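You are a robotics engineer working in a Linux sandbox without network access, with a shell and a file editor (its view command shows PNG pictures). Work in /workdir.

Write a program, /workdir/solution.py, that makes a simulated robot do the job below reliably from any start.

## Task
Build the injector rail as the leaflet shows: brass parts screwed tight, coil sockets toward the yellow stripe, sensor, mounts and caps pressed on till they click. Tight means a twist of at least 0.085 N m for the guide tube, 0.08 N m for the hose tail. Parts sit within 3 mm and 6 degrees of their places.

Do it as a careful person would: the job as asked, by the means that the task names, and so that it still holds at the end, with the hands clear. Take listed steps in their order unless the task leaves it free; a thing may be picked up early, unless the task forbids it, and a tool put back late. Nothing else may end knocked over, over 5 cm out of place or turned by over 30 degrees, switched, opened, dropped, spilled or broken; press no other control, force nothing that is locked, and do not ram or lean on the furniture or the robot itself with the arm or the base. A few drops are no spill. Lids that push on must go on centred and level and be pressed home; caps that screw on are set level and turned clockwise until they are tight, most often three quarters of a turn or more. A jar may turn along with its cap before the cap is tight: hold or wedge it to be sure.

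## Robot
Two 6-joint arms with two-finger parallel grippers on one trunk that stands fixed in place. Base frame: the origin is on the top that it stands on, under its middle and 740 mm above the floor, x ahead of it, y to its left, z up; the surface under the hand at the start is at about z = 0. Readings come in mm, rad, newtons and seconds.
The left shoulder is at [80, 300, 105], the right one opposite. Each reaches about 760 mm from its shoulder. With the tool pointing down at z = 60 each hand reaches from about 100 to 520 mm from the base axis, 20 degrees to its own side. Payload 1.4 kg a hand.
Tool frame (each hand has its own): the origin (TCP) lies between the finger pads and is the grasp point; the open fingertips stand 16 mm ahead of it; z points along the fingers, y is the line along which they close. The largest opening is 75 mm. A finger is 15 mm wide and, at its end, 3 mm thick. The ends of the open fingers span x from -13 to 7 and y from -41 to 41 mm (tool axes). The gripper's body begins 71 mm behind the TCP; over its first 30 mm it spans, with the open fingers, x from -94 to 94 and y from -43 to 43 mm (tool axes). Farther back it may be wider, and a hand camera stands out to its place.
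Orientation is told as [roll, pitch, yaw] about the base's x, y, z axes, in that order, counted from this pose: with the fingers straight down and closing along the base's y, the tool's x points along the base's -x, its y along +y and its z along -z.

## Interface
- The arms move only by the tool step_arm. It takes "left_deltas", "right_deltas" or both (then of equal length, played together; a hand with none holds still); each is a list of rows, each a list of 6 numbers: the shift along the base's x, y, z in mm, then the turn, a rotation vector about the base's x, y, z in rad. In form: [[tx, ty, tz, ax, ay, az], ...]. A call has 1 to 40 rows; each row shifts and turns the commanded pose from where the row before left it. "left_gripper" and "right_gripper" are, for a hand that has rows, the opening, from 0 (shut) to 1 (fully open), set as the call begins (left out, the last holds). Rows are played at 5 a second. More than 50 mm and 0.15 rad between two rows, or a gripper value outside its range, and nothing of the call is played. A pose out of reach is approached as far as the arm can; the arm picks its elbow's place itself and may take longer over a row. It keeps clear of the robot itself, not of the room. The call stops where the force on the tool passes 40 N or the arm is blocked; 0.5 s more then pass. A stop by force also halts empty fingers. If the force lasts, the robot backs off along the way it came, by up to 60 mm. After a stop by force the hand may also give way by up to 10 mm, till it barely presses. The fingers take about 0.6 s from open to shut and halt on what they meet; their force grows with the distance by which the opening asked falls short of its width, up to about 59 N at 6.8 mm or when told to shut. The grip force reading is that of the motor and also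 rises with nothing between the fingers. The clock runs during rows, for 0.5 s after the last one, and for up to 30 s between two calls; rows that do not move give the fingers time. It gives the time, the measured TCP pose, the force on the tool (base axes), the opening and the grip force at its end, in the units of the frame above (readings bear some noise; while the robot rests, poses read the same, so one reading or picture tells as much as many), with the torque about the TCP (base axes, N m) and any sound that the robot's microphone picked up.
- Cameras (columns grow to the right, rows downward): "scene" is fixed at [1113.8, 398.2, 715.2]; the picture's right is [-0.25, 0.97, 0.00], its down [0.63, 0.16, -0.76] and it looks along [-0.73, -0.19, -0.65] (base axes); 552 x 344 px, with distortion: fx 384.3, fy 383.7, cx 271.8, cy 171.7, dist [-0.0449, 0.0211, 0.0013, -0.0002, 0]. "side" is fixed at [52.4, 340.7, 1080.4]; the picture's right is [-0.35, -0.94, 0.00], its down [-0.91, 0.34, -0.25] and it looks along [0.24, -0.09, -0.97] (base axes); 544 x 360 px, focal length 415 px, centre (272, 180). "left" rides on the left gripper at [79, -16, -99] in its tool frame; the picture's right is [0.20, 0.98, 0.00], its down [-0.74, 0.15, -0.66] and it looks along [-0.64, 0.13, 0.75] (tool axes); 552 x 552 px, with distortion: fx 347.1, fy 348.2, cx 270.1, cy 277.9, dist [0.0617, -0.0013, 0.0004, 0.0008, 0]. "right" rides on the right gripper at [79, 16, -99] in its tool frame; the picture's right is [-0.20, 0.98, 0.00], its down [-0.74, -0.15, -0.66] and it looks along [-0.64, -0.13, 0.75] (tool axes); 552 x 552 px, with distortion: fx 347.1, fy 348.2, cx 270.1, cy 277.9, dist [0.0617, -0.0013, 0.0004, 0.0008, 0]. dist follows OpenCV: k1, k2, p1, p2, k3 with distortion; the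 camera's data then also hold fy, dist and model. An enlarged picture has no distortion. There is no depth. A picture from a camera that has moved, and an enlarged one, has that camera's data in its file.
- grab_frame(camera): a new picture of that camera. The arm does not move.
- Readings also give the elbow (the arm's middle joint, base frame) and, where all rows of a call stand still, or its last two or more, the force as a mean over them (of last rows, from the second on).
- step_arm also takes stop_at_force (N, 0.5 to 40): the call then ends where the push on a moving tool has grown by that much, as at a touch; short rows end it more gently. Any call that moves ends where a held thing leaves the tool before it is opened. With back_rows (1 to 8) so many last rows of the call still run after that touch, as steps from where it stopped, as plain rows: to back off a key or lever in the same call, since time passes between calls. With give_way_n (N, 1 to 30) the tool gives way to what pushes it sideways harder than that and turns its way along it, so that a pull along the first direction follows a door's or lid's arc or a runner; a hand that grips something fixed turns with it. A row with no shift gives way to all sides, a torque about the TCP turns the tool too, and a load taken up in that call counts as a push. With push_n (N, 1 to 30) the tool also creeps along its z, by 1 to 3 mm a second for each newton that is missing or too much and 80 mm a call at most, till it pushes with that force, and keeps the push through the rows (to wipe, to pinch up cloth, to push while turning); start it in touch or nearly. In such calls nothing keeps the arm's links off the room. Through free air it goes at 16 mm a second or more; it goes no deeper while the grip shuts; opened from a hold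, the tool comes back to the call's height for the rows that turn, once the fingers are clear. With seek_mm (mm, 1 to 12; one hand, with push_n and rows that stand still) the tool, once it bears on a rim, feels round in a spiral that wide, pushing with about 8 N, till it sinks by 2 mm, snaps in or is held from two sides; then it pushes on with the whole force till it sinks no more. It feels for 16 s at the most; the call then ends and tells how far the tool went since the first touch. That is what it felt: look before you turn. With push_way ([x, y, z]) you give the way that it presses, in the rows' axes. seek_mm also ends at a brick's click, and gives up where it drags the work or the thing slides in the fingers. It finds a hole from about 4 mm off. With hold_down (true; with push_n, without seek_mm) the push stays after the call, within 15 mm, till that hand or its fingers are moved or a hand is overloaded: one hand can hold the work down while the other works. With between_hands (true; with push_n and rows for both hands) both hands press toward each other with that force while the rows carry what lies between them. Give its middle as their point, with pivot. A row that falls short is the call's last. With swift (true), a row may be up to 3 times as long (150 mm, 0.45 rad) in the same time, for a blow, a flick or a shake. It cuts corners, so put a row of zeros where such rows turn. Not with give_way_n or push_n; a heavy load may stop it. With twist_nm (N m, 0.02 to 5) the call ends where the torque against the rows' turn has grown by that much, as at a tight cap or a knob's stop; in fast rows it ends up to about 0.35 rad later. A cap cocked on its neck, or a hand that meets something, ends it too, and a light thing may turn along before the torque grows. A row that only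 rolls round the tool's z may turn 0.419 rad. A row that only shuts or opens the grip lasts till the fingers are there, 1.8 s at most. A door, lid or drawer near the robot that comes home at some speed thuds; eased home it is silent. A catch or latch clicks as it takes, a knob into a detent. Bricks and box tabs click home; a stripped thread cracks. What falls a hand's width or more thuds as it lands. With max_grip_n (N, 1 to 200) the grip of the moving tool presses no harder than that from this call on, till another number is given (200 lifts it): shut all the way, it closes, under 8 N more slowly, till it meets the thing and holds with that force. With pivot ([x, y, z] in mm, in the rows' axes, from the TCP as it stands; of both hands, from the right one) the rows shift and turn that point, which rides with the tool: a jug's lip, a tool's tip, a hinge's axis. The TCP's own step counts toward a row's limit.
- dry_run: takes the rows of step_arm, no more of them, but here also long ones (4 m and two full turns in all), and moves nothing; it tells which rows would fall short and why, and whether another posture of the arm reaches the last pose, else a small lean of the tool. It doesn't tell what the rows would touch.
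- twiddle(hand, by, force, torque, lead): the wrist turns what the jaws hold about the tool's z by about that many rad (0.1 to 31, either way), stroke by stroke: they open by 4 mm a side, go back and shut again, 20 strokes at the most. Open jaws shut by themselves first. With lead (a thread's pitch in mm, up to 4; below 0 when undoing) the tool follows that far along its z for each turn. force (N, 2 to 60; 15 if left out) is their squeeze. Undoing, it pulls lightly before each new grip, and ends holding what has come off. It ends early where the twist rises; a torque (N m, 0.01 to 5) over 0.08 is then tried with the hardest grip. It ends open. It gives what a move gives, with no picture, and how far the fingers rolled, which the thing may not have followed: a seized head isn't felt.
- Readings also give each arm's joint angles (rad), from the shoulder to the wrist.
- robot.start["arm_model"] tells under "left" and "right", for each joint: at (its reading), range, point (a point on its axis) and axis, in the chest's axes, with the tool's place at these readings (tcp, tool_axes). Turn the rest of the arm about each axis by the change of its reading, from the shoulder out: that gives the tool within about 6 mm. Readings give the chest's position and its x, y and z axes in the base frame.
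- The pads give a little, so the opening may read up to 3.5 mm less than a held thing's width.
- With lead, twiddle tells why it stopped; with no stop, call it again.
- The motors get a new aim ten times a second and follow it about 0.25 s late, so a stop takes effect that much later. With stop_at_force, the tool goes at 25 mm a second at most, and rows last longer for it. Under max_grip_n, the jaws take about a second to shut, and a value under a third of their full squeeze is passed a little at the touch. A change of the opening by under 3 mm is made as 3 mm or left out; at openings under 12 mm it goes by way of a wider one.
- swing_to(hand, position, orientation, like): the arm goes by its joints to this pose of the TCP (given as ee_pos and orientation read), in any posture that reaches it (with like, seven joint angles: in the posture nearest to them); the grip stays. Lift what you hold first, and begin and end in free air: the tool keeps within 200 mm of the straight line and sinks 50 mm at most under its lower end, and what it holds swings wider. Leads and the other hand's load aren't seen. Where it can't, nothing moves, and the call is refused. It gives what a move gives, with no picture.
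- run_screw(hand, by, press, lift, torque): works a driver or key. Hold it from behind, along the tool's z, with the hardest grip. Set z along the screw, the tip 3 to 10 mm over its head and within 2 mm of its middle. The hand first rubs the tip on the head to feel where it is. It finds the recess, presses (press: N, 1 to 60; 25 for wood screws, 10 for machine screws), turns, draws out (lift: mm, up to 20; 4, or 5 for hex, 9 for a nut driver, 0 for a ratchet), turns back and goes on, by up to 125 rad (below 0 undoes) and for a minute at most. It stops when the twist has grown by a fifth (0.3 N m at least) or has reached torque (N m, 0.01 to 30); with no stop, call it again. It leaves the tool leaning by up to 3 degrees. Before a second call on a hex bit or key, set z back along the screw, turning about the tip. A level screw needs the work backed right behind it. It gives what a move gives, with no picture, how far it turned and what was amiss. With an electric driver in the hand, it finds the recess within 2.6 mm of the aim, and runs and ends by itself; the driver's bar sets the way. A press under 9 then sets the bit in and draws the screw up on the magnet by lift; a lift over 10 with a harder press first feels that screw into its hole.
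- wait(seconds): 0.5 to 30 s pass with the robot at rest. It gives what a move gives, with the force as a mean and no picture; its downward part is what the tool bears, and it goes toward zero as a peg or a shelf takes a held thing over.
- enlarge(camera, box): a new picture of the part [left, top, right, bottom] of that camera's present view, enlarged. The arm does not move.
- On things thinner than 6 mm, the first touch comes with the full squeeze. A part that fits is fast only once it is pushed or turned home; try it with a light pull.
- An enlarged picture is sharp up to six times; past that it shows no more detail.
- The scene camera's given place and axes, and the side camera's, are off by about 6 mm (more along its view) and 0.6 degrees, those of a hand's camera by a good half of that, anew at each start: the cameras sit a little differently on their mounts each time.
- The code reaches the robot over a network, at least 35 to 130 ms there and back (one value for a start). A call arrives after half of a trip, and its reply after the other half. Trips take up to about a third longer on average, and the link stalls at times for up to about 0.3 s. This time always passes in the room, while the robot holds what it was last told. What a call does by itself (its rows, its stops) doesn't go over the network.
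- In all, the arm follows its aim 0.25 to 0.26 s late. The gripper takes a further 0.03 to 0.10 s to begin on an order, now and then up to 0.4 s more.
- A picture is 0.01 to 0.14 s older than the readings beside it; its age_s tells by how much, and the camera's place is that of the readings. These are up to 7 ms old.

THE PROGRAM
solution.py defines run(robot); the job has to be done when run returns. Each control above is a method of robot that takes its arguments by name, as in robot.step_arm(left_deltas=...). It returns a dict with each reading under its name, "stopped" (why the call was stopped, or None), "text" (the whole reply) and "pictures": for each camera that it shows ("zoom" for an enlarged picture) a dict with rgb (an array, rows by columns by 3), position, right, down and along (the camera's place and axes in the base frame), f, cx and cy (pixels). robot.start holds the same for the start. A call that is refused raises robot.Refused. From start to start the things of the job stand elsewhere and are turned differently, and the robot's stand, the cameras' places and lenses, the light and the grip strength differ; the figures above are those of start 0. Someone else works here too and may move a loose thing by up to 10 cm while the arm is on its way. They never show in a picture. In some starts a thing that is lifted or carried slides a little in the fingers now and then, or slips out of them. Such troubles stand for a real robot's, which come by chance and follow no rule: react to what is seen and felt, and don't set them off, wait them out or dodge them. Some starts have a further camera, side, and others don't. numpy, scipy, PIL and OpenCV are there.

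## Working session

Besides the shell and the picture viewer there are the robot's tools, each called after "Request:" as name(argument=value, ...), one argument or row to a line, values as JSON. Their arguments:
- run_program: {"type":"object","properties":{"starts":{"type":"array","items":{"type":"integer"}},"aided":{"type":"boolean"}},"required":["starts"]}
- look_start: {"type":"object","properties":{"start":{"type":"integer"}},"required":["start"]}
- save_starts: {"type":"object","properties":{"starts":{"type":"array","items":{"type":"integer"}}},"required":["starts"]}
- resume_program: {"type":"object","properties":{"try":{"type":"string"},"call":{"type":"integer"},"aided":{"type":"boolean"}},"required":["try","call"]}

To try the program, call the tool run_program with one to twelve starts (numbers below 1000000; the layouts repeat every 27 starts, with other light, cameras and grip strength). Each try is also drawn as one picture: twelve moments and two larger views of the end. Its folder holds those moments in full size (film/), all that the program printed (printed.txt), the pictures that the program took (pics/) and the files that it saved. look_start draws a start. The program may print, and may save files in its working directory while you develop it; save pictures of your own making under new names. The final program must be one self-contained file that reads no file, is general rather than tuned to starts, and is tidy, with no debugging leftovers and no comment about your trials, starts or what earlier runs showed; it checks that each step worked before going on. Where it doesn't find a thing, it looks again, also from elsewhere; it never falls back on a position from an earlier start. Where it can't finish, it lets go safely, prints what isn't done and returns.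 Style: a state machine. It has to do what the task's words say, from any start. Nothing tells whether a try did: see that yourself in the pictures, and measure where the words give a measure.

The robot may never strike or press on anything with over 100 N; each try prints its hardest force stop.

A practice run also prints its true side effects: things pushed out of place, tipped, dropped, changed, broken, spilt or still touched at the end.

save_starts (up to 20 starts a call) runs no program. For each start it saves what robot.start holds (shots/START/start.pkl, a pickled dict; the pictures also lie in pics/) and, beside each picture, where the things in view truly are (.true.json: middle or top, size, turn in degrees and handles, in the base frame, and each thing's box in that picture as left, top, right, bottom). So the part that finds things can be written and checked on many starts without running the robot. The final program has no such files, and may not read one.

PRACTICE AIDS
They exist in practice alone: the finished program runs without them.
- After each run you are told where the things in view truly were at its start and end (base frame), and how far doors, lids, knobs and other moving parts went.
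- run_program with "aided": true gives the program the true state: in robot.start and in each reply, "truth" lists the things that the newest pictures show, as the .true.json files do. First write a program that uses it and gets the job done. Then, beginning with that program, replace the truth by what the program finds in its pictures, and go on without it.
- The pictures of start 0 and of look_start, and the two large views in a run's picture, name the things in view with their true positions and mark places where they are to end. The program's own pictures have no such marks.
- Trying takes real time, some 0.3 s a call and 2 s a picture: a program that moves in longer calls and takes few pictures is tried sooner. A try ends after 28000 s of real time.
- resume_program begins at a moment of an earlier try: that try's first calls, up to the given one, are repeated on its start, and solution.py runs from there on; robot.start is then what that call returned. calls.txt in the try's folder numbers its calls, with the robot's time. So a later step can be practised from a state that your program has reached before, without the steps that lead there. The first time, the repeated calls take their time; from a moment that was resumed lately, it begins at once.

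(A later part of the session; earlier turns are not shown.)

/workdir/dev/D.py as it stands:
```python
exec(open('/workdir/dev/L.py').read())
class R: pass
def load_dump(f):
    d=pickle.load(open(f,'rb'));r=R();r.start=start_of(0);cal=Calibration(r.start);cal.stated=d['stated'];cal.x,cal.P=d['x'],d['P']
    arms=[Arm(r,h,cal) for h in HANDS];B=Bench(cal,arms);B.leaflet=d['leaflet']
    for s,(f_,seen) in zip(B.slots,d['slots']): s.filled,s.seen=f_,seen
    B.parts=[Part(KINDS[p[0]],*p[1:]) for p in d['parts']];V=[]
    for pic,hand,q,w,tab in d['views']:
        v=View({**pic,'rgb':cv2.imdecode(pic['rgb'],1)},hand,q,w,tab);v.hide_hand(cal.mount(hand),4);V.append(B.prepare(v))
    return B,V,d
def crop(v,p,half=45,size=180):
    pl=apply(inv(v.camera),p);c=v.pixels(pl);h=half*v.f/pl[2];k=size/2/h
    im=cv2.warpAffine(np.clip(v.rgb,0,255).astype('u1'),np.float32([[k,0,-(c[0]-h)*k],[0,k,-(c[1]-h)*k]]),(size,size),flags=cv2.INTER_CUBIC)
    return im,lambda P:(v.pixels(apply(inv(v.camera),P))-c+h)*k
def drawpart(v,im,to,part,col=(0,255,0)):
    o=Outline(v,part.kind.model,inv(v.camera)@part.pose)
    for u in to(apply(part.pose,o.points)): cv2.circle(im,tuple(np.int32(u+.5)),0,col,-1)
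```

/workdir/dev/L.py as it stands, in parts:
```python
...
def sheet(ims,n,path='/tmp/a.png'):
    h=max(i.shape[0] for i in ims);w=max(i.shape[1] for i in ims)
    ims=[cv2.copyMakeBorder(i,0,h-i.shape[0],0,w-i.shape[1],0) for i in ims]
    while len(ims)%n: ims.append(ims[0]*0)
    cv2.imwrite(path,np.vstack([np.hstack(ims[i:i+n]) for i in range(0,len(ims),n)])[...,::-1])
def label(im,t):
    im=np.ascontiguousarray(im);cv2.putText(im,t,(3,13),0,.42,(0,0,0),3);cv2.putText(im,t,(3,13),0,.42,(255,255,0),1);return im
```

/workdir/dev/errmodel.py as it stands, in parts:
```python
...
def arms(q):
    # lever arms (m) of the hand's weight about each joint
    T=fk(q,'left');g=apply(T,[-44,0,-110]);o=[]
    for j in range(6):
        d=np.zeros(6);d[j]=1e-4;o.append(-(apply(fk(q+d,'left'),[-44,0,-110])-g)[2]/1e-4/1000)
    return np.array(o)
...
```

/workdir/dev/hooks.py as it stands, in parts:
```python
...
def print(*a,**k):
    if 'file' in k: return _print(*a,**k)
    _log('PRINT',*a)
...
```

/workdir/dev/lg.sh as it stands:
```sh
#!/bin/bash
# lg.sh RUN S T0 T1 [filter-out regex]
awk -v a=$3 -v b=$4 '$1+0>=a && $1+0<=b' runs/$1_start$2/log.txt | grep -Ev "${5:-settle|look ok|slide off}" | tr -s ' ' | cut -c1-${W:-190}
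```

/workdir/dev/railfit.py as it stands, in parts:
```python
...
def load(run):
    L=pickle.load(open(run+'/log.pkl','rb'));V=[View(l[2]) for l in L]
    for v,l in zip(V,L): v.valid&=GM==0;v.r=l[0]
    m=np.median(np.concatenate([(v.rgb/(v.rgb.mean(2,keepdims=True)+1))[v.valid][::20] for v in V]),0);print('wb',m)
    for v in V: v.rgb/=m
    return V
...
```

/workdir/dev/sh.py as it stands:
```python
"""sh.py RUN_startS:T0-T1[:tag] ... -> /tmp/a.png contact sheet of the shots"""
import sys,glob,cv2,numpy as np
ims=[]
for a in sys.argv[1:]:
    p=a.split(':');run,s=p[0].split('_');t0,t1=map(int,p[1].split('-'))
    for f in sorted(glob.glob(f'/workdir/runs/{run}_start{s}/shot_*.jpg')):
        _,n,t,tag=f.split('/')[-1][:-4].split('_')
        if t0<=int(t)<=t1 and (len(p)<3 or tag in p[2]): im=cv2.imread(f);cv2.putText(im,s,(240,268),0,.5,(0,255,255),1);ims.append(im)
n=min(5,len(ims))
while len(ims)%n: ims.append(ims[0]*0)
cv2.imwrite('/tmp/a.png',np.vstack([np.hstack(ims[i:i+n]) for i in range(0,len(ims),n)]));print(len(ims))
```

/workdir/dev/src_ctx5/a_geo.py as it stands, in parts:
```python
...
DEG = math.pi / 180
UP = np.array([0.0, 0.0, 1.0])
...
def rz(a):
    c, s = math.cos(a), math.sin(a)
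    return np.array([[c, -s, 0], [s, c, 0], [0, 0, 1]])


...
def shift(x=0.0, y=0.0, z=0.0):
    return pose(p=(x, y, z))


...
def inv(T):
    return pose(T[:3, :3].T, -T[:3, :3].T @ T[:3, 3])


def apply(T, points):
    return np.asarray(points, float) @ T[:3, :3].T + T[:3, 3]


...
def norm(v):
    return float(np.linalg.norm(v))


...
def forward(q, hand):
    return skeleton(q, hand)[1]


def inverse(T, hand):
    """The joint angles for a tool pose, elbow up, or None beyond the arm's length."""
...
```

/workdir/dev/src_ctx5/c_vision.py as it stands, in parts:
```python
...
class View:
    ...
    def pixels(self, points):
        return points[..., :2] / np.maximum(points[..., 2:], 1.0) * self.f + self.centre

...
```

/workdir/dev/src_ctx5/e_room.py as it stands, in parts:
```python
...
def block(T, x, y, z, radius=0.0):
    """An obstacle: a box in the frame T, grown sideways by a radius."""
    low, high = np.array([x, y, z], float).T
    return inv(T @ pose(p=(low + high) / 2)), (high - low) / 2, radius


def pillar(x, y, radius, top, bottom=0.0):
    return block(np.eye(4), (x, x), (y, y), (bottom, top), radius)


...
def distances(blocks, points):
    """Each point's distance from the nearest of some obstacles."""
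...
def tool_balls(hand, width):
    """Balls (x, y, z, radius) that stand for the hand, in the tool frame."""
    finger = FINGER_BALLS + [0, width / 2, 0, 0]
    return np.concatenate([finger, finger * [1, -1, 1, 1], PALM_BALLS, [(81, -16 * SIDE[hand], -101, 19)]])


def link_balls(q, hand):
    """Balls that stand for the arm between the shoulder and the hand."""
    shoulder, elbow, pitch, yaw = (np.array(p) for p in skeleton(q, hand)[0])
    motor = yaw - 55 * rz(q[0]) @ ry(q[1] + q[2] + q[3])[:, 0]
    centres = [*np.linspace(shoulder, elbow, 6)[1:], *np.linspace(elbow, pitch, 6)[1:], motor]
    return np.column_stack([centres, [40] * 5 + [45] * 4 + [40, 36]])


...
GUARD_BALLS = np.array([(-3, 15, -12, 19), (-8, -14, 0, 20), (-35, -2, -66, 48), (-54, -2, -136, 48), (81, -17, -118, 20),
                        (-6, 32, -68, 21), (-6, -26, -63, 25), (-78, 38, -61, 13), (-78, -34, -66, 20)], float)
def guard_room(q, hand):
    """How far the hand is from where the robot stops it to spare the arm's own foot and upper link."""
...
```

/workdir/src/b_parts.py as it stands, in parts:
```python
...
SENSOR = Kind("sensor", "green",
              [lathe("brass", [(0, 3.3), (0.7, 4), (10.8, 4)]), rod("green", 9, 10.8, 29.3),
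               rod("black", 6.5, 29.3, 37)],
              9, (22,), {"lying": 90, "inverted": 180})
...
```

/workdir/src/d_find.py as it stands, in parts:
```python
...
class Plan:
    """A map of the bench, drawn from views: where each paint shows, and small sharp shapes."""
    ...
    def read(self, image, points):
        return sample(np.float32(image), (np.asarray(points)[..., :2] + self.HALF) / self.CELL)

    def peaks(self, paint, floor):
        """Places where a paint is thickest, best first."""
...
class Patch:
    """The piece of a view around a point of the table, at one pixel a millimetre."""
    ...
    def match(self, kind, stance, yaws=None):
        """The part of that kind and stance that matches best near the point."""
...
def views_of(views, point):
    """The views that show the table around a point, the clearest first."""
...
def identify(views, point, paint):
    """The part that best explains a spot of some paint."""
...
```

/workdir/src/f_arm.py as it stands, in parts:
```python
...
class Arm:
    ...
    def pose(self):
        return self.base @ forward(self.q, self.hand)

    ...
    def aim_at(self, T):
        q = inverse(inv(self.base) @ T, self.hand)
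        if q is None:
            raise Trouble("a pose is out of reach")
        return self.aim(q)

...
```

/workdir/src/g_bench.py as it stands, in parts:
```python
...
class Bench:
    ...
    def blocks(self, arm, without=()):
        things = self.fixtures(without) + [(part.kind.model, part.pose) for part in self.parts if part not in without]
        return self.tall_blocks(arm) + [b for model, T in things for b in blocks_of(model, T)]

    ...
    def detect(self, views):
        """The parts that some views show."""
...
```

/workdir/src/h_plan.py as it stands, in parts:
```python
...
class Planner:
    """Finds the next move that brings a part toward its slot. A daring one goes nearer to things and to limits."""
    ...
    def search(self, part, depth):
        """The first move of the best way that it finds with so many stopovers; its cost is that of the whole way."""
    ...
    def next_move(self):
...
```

View /tmp/a.png

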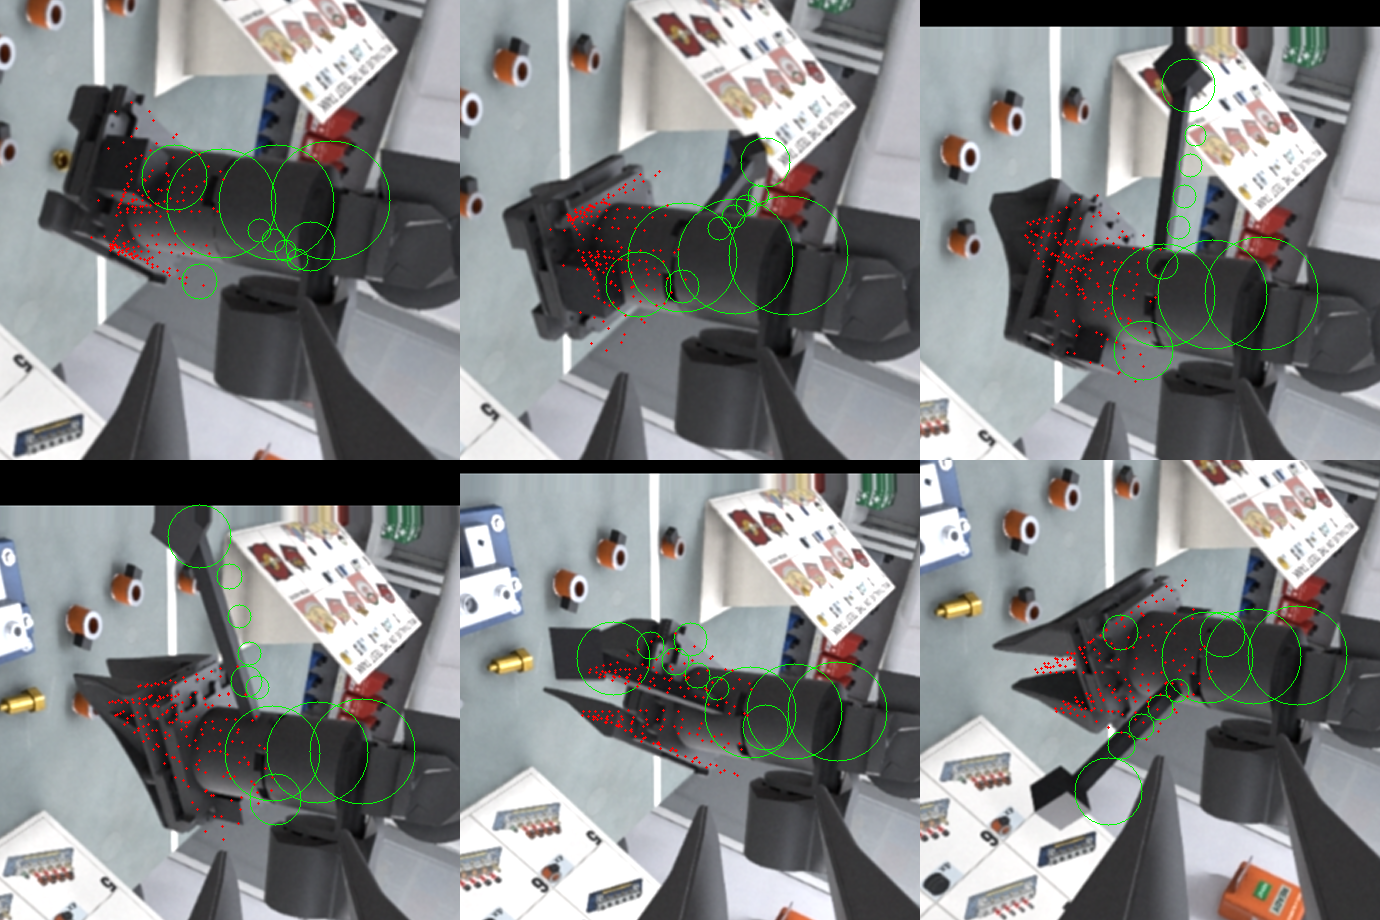

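```bash
cd /workdir && cat > /tmp/t.py <<'E'
exec(open('/workdir/dev/D.py').read())
B,V,d=load_dump('runs/019_start6/d_1250_update1.pkl');a=B.arms[0]
part=min(B.parts,key=lambda p:norm(p.centre[:2]-[147.8,-2.3]));m=Planner(B,[a],part,B.slots[11],False).next_move();print(m.cost,m.tilt/DEG)
T=shift(z=6)@part.place@pose(rz(4*DEG))@m.grasp.tool;bl=B.blocks(a,[part])
for c in [(81,-16,-101),(84,-17,-116),(-82,37,-68),(-82,-37,-68),(-80,0,-92),(-44,0,-166)]:
    p=apply(T,c);print(c,p,distances(bl,p[None]))
print(B.leaflet)
import re
F=[];OK=[]
for f in ['runs/020_start7/dry.pkl']+[f'runs/016_start{s}/dry.pkl' for s in (7,9,10,11)]:
    for Q,t in pickle.load(open(f,'rb')):
        m=re.search(r"row (\d+): the arm would meet",t)
        if m and int(m.group(1))>10: F.append((Q[int(m.group(1))-1],Q[int(m.group(1))]))
        elif 'every row' in t: OK.append(Q[-1])
F=[f for f in F if norm(forward(f[1],'left')[:2,3])<230 and guard_room(f[1],'left')>8];print(len(F),len(OK))
Q=[a for a,b in F]+OK+[b for a,b in F];n=len(F);y=np.array([1]*(n+len(OK))+[-1]*n);T=np.array([forward(q,'left') for q in Q])
P=np.einsum('nij,kj->nki',T[:,:3,:3],GUARD_BALLS[:,:3])+T[:,None,:3,3]
from scipy.optimize import least_squares
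def dist(x):
    bl=[block(np.eye(4),(x[0]-abs(x[1]),x[0]+abs(x[1])),(-abs(x[2]),abs(x[2])),(-100,x[3]),x[4]),pillar(x[5],0,x[6],1200)]
    return (distances(bl,P.reshape(-1,3)).reshape(len(P),-1)-GUARD_BALLS[:,3]).min(1)-x[7]
rng=np.random.default_rng(0);R_=[]
for i in range(8):
    r=least_squares(lambda x:np.maximum(.5-y*dist(x),0),np.array([0,20,20,60,30,0,30,5])+rng.normal(0,10,8),loss='soft_l1',max_nfev=60);R_.append(r);print(round(r.cost),r.x)
x=min(R_,key=lambda r:r.cost).x;d=dist(x);print(np.sort(d[y<0])[::-1][:15],np.sort(d[y>0])[:15])
d=np.array([(distances([pillar(0,0,30,1200),pillar(0,0,55,45)],apply(t,tool_balls('left',40)[:,:3]))-tool_balls('left',40)[:,3]).min() for t in T]);print('present model at fails',np.sort(d[y<0])[::-1][:30])
E
python3 /tmp/t.py
```

```text
18.07558346730422 -60.00000000000001
(81, -16, -101) [ 50.59 113.25  39.73] [20.6]
(84, -17, -116) [ 42.73 123.12  48.44] [17.3]
(-82, 37, -68) [172.91  26.68 129.22] [87.07]
(-82, -37, -68) [111.57 -14.7  129.22] [102.63]
(-80, 0, -92) [132.11  21.   145.1 ] [125.01]
(-44, 0, -166) [ 88.89  85.09 173.32] [131.36]
[[  1.    -0.03   0.   208.  ]
 [  0.03   1.     0.    32.  ]
 [  0.     0.     1.     0.  ]
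 [  0.     0.     0.     1.  ]]
72 123
647 [-26.13  19.44   5.3  126.27 112.96  -7.67  82.01 -65.69]
611 [ -3.08  31.77  35.18  68.85 -33.54 -11.98 -21.49  36.9 ]
603 [ -6.23 -42.37  42.64 152.31  69.17 -17.51  95.9  -76.2 ]
721 [-14.73  45.08 -50.77  94.73  69.45 -23.54  99.32 -62.78]
586 [ -18.05  -15.9   -11.26   26.04 -129.71  -31.04 -144.12  169.36]
755 [ -8.15  39.58  51.84  49.9   23.6  -18.51  50.77 -18.  ]
622 [  95.55   38.94  171.34   98.71   74.55  -20.81  135.52 -100.79]
647 [ -14.04    8.62    6.45  161.65  146.83   -7.47  117.2  -101.04]
[94.76 76.18 61.77 54.53 38.06 37.43 14.93 12.65 11.52 10.59  6.65  6.27  5.29  5.09  4.54] [-20.15 -15.22 -11.98 -10.1   -8.51  -8.46  -8.25  -7.26  -7.13  -6.42  -5.83  -4.56  -4.52  -4.19  -4.12]
present model at fails [92.79 70.   50.5  47.35 38.25 38.24 18.68 14.85 11.02  6.14  5.68  5.3   4.05  2.69  1.97  1.11  0.92  0.31 -0.08 -0.78 -1.42 -1.72 -2.28 -2.6  -3.67 -4.11 -4.27 -4.38
 -5.13 -5.24]
```

```bash
cd /workdir && cat > /tmp/t2.py <<'E'
exec(open('/tmp/t.py').read().split("from scipy")[0].replace('print(','(lambda *a:0)('))
np.set_printoptions(precision=0)
tb=tool_balls('left',40);pole=[pillar(0,0,30,1200),pillar(0,0,55,45)]
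def rep(q,tag):
    t=forward(q,'left');L=link_balls(q,'left');G=apply(t,GUARD_BALLS[:,:3])
    d=(distances(pole,apply(t,tb[:,:3]))-tb[:,3]).min()
    if d>3: print(tag,'%d'%d,'links %d'%(distances(pole,L[:,:3])-L[:,3]).min(),'guard %d'%(distances(pole,G)-GUARD_BALLS[:,3]).min(),(distances(pole,G)-GUARD_BALLS[:,3]).argmin(),'own %d'%guard_room(q,'left'),'tcp',t[:3,3],'cam',G[4],q/DEG)
for a,b in F: rep(b,'f')
for s,f,p,sl,tcp in ((7,1215,(-247,-170),10,(80.1,4.3,55.5)),(7,1259,(-258,-182),10,(69.3,-9.8,62.3)),(14,187,(-180,102),4,(136.6,445.4,31.1))):
    B,V,d=load_dump(glob.glob(f'runs/019_start{s}/d_%03d?_update1.pkl'%(f//10))[0]);a=B.arms[0]
    part=min(B.parts,key=lambda x:norm(x.centre[:2]-p));m=Planner(B,[a],part,B.slots[sl],False).next_move()
    T=a.aim_at(part.place@m.grasp.tool);print(m.tilt/DEG,m.opening,T[:3,3]);T[:3,3]=tcp;rep(inverse(T,'left'),s)
import collections
print(collections.Counter(re.sub(r'[-\d.]+,? ?','',t)[-110:] for Q,t in pickle.load(open('runs/020_start7/dry.pkl','rb'))))
E
python3 /tmp/t2.py
```

```text
f 14 links -57 guard 9 3 own 172 tcp [111. -93.  49.] cam [ 96.  -1. 159.] [-102.   27.  101.   41.   38.  -49.]
f 18 links -31 guard 8 3 own 78 tcp [95. 64. 37.] cam [-37. 109.  72.] [-100.  -10.  137.   43.   40.   68.]
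f 47 links 10 guard 41 4 own 124 tcp [ 143. -111.   25.] cam [ 82. -40. 134.] [-86.  49.  60.  74.  19.   1.]
f 4 links 76 guard 0 1 own 110 tcp [62. 41. 57.] cam [ 19. 119. 169.] [-74.  -5. 128.  44. -17.  32.]
f 5 links 38 guard 8 7 own 108 tcp [99. 57. 24.] cam [210.  65. 115.] [-80.  14. 114.  69. -16. -92.]
f 38 links -10 guard 25 3 own 31 tcp [122. 109.  25.] cam [ -2. 179.  49.] [-102.  -10.  144.   43.   47.   48.]
f 50 links 17 guard 49 4 own 132 tcp [  97. -154.   34.] cam [ 35. -93. 149.] [-84.  56.  43.  80.   2.  26.]
f 92 links 26 guard 87 6 own 202 tcp [  97. -152.   18.] cam [192. -79.  99.] [-82.  44.  67.  64. -22. -63.]
f 5 links 23 guard -5 4 own 178 tcp [153. -60.  51.] cam [ 14. -42.  88.] [-85.  -1. 134.  11.  36.  77.]
f 38 links -29 guard 33 0 own 177 tcp [  17. -119.   21.] cam [ -78. -159.  121.] [-93.  46.  65.  80.   8.  96.]
f 11 links -20 guard 7 7 own 71 tcp [105.  57.  52.] cam [155.  76. 186.] [-101.  -13.  138.   47.   16.  -95.]
f 6 links -44 guard -6 3 own 71 tcp [78. 97. 23.] cam [-40. 139.  96.] [-98.   0. 130.  56.  27.  55.]
f 70 links 136 guard 62 4 own 10 tcp [112. 194.  64.] cam [ 45. 103. 154.] [-59. -13. 133.  80.  11.  86.]
-51.99999999999999 52 [81.  5. 30.]
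7 4 links 99 guard 1 1 own 117 tcp [80.  4. 55.] cam [180. 106.  75.] [-68.  -2. 129.  38. -47. -65.]
-51.99999999999999 59 [ 72. -14.  26.]
7 4 links 77 guard 4 1 own 163 tcp [ 69. -10.  62.] cam [206.  31.  85.] [ -72.   16.  106.   69.  -46. -102.]
-97.3 35 [137. 445.  22.]
14 315 links 194 guard 318 4 own 14 tcp [137. 445.  31.] cam [126. 357. 144.] [ 65. -14. 138.  52.  -0.   9.]
Counter({'every row is in reach': 74, ' no clear posture reaches the last pose from here; it does with the tool turned by [] rad about the base axes)': 36, " : the arm would meet the robot's body; short by mm and rad; no clear posture reaches the last pose from here)": 34, " : the arm would meet the robot's body; short by mm and rad; another posture of the arm reaches the last pose)": 6})
```

```bash
cd /workdir && for s in 5 7 10 12; do grep -n 'PRINT.*left the tool' runs/019_start$s/log.txt | cut -d: -f1 | while read n; do echo "-- $s"; sed -n "$((n-14)),$((n+16))p" runs/019_start$s/log.txt | grep -E 'plan|ALIGN|SET_DOWN|step_arm|SEARCH' | tr -s ' ' | sed 's/F \[.*\] w/w/' | cut -c1-120 | head -6; done; done; dev/lg.sh 019 14 1200 1227 'settle|look|#.*step|seated'
```

```text
-- 5
1318.1 plan hose tail upright [-140. -360. 20.] score 1.00 left cost 0.7 tilt -0 open 31 -> slot
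1335.3 ALIGN #758 
1337.7 #759 step_arm {} w 0.0 tcp [256.2 93.1 143.8] | stopped in row 5 (left hand): the held thing left the tool; the c
1343.3 plan hose tail lying [-168. 166.5 9.8] score 0.71 left cost 16.1 tilt -60 open 31 -> ('upright', array([-140., 12
1350.6 plan hose tail lying [-164.5 164.1 9.8] score 0.73 left cost 16.5 tilt -60 open 31 -> ('upright', array([-140., 1
-- 5
1363.8 plan hose tail lying [-165.3 163.5 9.8] score 0.75 left cost 16.8 tilt -56 open 31 -> ('upright', array([-140., 1
1378.0 SET_DOWN #782 
1379.6 #783 step_arm {} w 0.0 tcp [130.4 549.2 66.9] | stopped in row 4 (left hand): the held thing left the tool; the c
1382.3 SEARCH #785 
1426.6 SEARCH #814 
1474.6 SEARCH #843 
-- 7
 219.8 SET_DOWN #161 
 227.3 plan guide tube lying [-100. 280. 10.3] score 1.00 left cost 15.6 tilt -53 open 35 -> ('upright', array([-100., 2
 237.5 #175 step_arm {} w 0.0 tcp [244.8 457.5 62.4] | stopped in row 4 (left hand): the held thing left the tool; the c
 242.4 plan guide tube lying [-108.9 259.4 10.3] score 0.82 left cost 16.8 tilt 67 open 35 -> ('upright', array([-160., 
 257.3 SET_DOWN #188 
-- 10
 207.4 plan guide tube upright [-120. 200. 24.] score 1.00 left cost 2.8 tilt -0 open 35 -> slot
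 217.2 ALIGN #158 
 219.8 #159 step_arm {} w 0.0 tcp [273.5 461.9 155.8] | stopped in row 6 (left hand): the held thing left the tool; the 
 224.8 plan guide tube lying [ 74.3 294.7 10.3] score 0.86 left cost 25.3 tilt -112 open 35 -> ('lying', array([-120. , 
 238.7 SET_DOWN #170 
-- 10
1536.1 plan coil upright [ 4.1 169.3 13.4] score 0.59 left cost 8.5 tilt 10 open 48 -> slot
1545.6 #872 step_arm {} w 0.0 tcp [326.9 527.3 63.3] | stopped in row 4 (left hand): the held thing left the tool; the c
1550.8 plan coil upright [166.8 -21.7 13.4] score 0.65 left cost 4.5 tilt 10 open 48 -> slot
1559.7 ALIGN #885 
-- 10
1594.9 SET_DOWN #915 
1604.3 plan coil upright [-80. 240. 13.4] score 1.00 left cost 4.1 tilt -0 open 48 -> slot
1614.0 #929 step_arm {} w 0.0 tcp [254.9 596.2 61.1] | stopped in row 4 (left hand): the held thing left the tool; the c
1621.3 plan coil upright [-106.9 270.7 13.4] score 0.58 left cost 4.1 tilt -0 open 48 -> slot
-- 12
 188.9 SET_DOWN #136 
 199.2 plan guide tube lying [-140. 120. 10.3] score 1.00 left cost 17.1 tilt 67 open 35 -> ('upright', array([-120., 20
 207.4 #148 step_arm {} w 0.0 tcp [195.7 488.4 52.3] | stopped in row 4 (left hand): the held thing left the tool; the c
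 213.0 plan guide tube lying [-141.4 118.9 10.3] score 0.84 left cost 19.9 tilt -54 open 40 -> ('upright', array([-120.,
 225.1 SET_DOWN #160 
-- 12
1432.7 SET_DOWN #761 
1444.0 plan coil upright [-120. 200. 13.4] score 1.00 left cost 1.6 tilt -0 open 48 -> slot
1458.4 #777 step_arm {} w 0.0 tcp [227.1 565.7 60.7] | stopped in row 4 (left hand): the held thing left the tool; the c
1466.5 plan coil upright [ 11.3 332.7 13.4] score 0.67 left cost 4.0 tilt 20 open 48 -> slot
1226.5 parts mou/l(540,-508)53 coi/u(90,165)81 coi/u(-444,-79)40 coi/u(-441,-28)47 coi/u(87,82)64 cap/u(6,-425)87 cap/u(-117,-197)82 cap/u(79,-384)81 plu/u(-74,-487)37 mou/l(527,-193)50 plu/
1226.5 FIND #667 sensor -104
1226.5 SEARCH #667 
```

```bash
cd /workdir && cat > dev/ed.py <<'E'
def _p(f): return f if '/' in f else '/workdir/src/'+f
def sub(f,a,b):
    s=open(_p(f)).read(); assert s.count(a)==1,(f,s.count(a),a); open(_p(f),'w').write(s.replace(a,b))
def span(f,a,b,new):
    s=open(_p(f)).read();i=s.index(a);j=len(s) if b is None else s.index(b,i);open(_p(f),'w').write(s[:i]+new+s[j:])
E
cat > /tmp/t.py <<'E'
exec(open('/workdir/dev/D.py').read())
ims=[]
for f in sorted(glob.glob('runs/019_start14/d_*update*'))[:1]+glob.glob('runs/019_start14/d_12[0-4]*update*')+glob.glob('runs/019_start14/d_11[89]*update*'):
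    B,V,d=load_dump(f);p=np.array([62,-312,0.]);vs=views_of(V,p)
    if not vs: continue
    v=vs[0];im,to=crop(v,p+10*UP,size=240);P=Patch(v,p,12);r=P.match(SENSOR,'lying');drawpart(v,im,to,r);ims.append(label(im,f[-20:]))
    pl=Plan(V);print(f,r.score,r.centre,[(pk) for pk in pl.peaks('green',.03)][:3],cv2.GaussianBlur(pl.maps['green'],(0,0),2.5).max(), v.raw[4] if hasattr(v,'raw') else d['views'][0][4])
    uv=v.pixels(apply(inv(v.camera),r.centre)).astype(int);l=v.logs[uv[1]-3:uv[1]+4:3,uv[0]-3:uv[0]+4:3].reshape(-1,3);a,b=l@[1,-.5,-.5],l@[0,.866,-.866];print(np.arctan2(b,a)/DEG,np.hypot(a,b))
sheet(ims,5)
E
python3 /tmp/t.py
```

```text
runs/019_start14/d_0059_update17.pkl 0.6568702380561209 [  63.04 -312.95    9.  ] [array([  62., -312.])] 0.82782924 [133.19 136.   125.51]
[128.18 134.1  139.92 127.51 135.37 140.75 130.78 136.72 141.24] [0.34 0.54 0.61 0.36 0.57 0.58 0.4  0.59 0.56]
runs/019_start14/d_1226_update15.pkl 0.6512543218238753 [  59.96 -311.34    9.  ] [array([  56., -310.])] 0.76972675 [147.66 151.   139.39]
[141.85 138.11 130.76 142.75 138.69 129.83 137.   134.84 127.11] [0.56 0.6  0.42 0.57 0.61 0.37 0.56 0.54 0.31]
```

```bash
cd /workdir && dev/lg.sh 019 14 1140 1226 'settle|look|seated' | tail -8; grep parts runs/019_start14/log.txt | grep -o '^.......\|sen[^ ]*' | tr '\n' ' '; python3 dev/sh.py 019_14:1150-1226; cat > /tmp/t.py <<'E'
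exec(open('/workdir/dev/D.py').read())
B,V,d=load_dump('runs/019_start14/d_1226_update15.pkl')
print([(p.kind.name,p.centre.round(),round(p.score,2)) for p in B.detect(V) if norm(p.centre[:2]-[62,-312])<80])
r=identify(V,np.array([56,-310,0.]),'green');print(r.stance,r.score,r.centre)
for v in views_of(V,np.array([56,-310,0.]))[:3]: r=Patch(v,np.array([56,-310,0.]),16).match(SENSOR,'lying');print(r.centre,r.score,v.q)
E
python3 /tmp/t.py
```

```text
1144.8 #616 step_arm {'push_n': 5} F [1.6 0.6 5.7] M [-6. 6. -3.] w 0.0 tcp [293.8 432.4 69.2] | 
1146.2 #617 step_arm {'push_n': 11} F [3.1 1.9 9.8] M [-5. 9. -2.] w 0.0 tcp [293.5 432.3 68.8] | 
1147.7 #618 step_arm {'push_n': 17} F [-1.1 -2.2 12.2] M [ 0. 17. 8.] w 0.0 tcp [293.7 432.6 67.2] | heard: snap
1149.5 CHECK #619 mount 104
1149.5 FIND #620 sensor -104
1149.5 SEARCH #620 
1169.6 parts mou/l(527,-193)50 coi/u(90,165)63 cap/u(81,-385)69 cap/u(7,-428)76 plu/u(310,-206)37 plu/u(301,-205)35 plu/u(-81,-485)30 plu/l(-399,417)30 hos/l(73,-237)82 plu/u(64,-302)31 cap/
  59.7  sen/l(62,-312)62 1169.6  1226.5  1252.6  1282.9  1306.0  1335.1  1353.9  1387.7  [('hose tail', array([  68., -238.,   10.]), np.float64(0.74)), ('sensor', array([  60., -311.,    9.]), np.float64(0.63)), ('cap', array([  80., -385.,    8.]), np.float64(0.81))]
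lying 0.6275299949814759 [  60.08 -311.32    9.  ]
[  60.08 -311.32    9.  ] 0.6554016551889665 [ 0.2  -0.09  1.43  1.47  0.45 -1.57]
[  56.92 -311.75    9.  ] 0.5966374604602547 [ 0.6  -0.1   1.43  1.45  0.45 -1.57]Traceback (most recent call last):
  File "/workdir/dev/sh.py", line 10, in <module>
    while len(ims)%n: ims.append(ims[0]*0)
          ~~~~~~~~^~
ZeroDivisionError: integer modulo by zero
```

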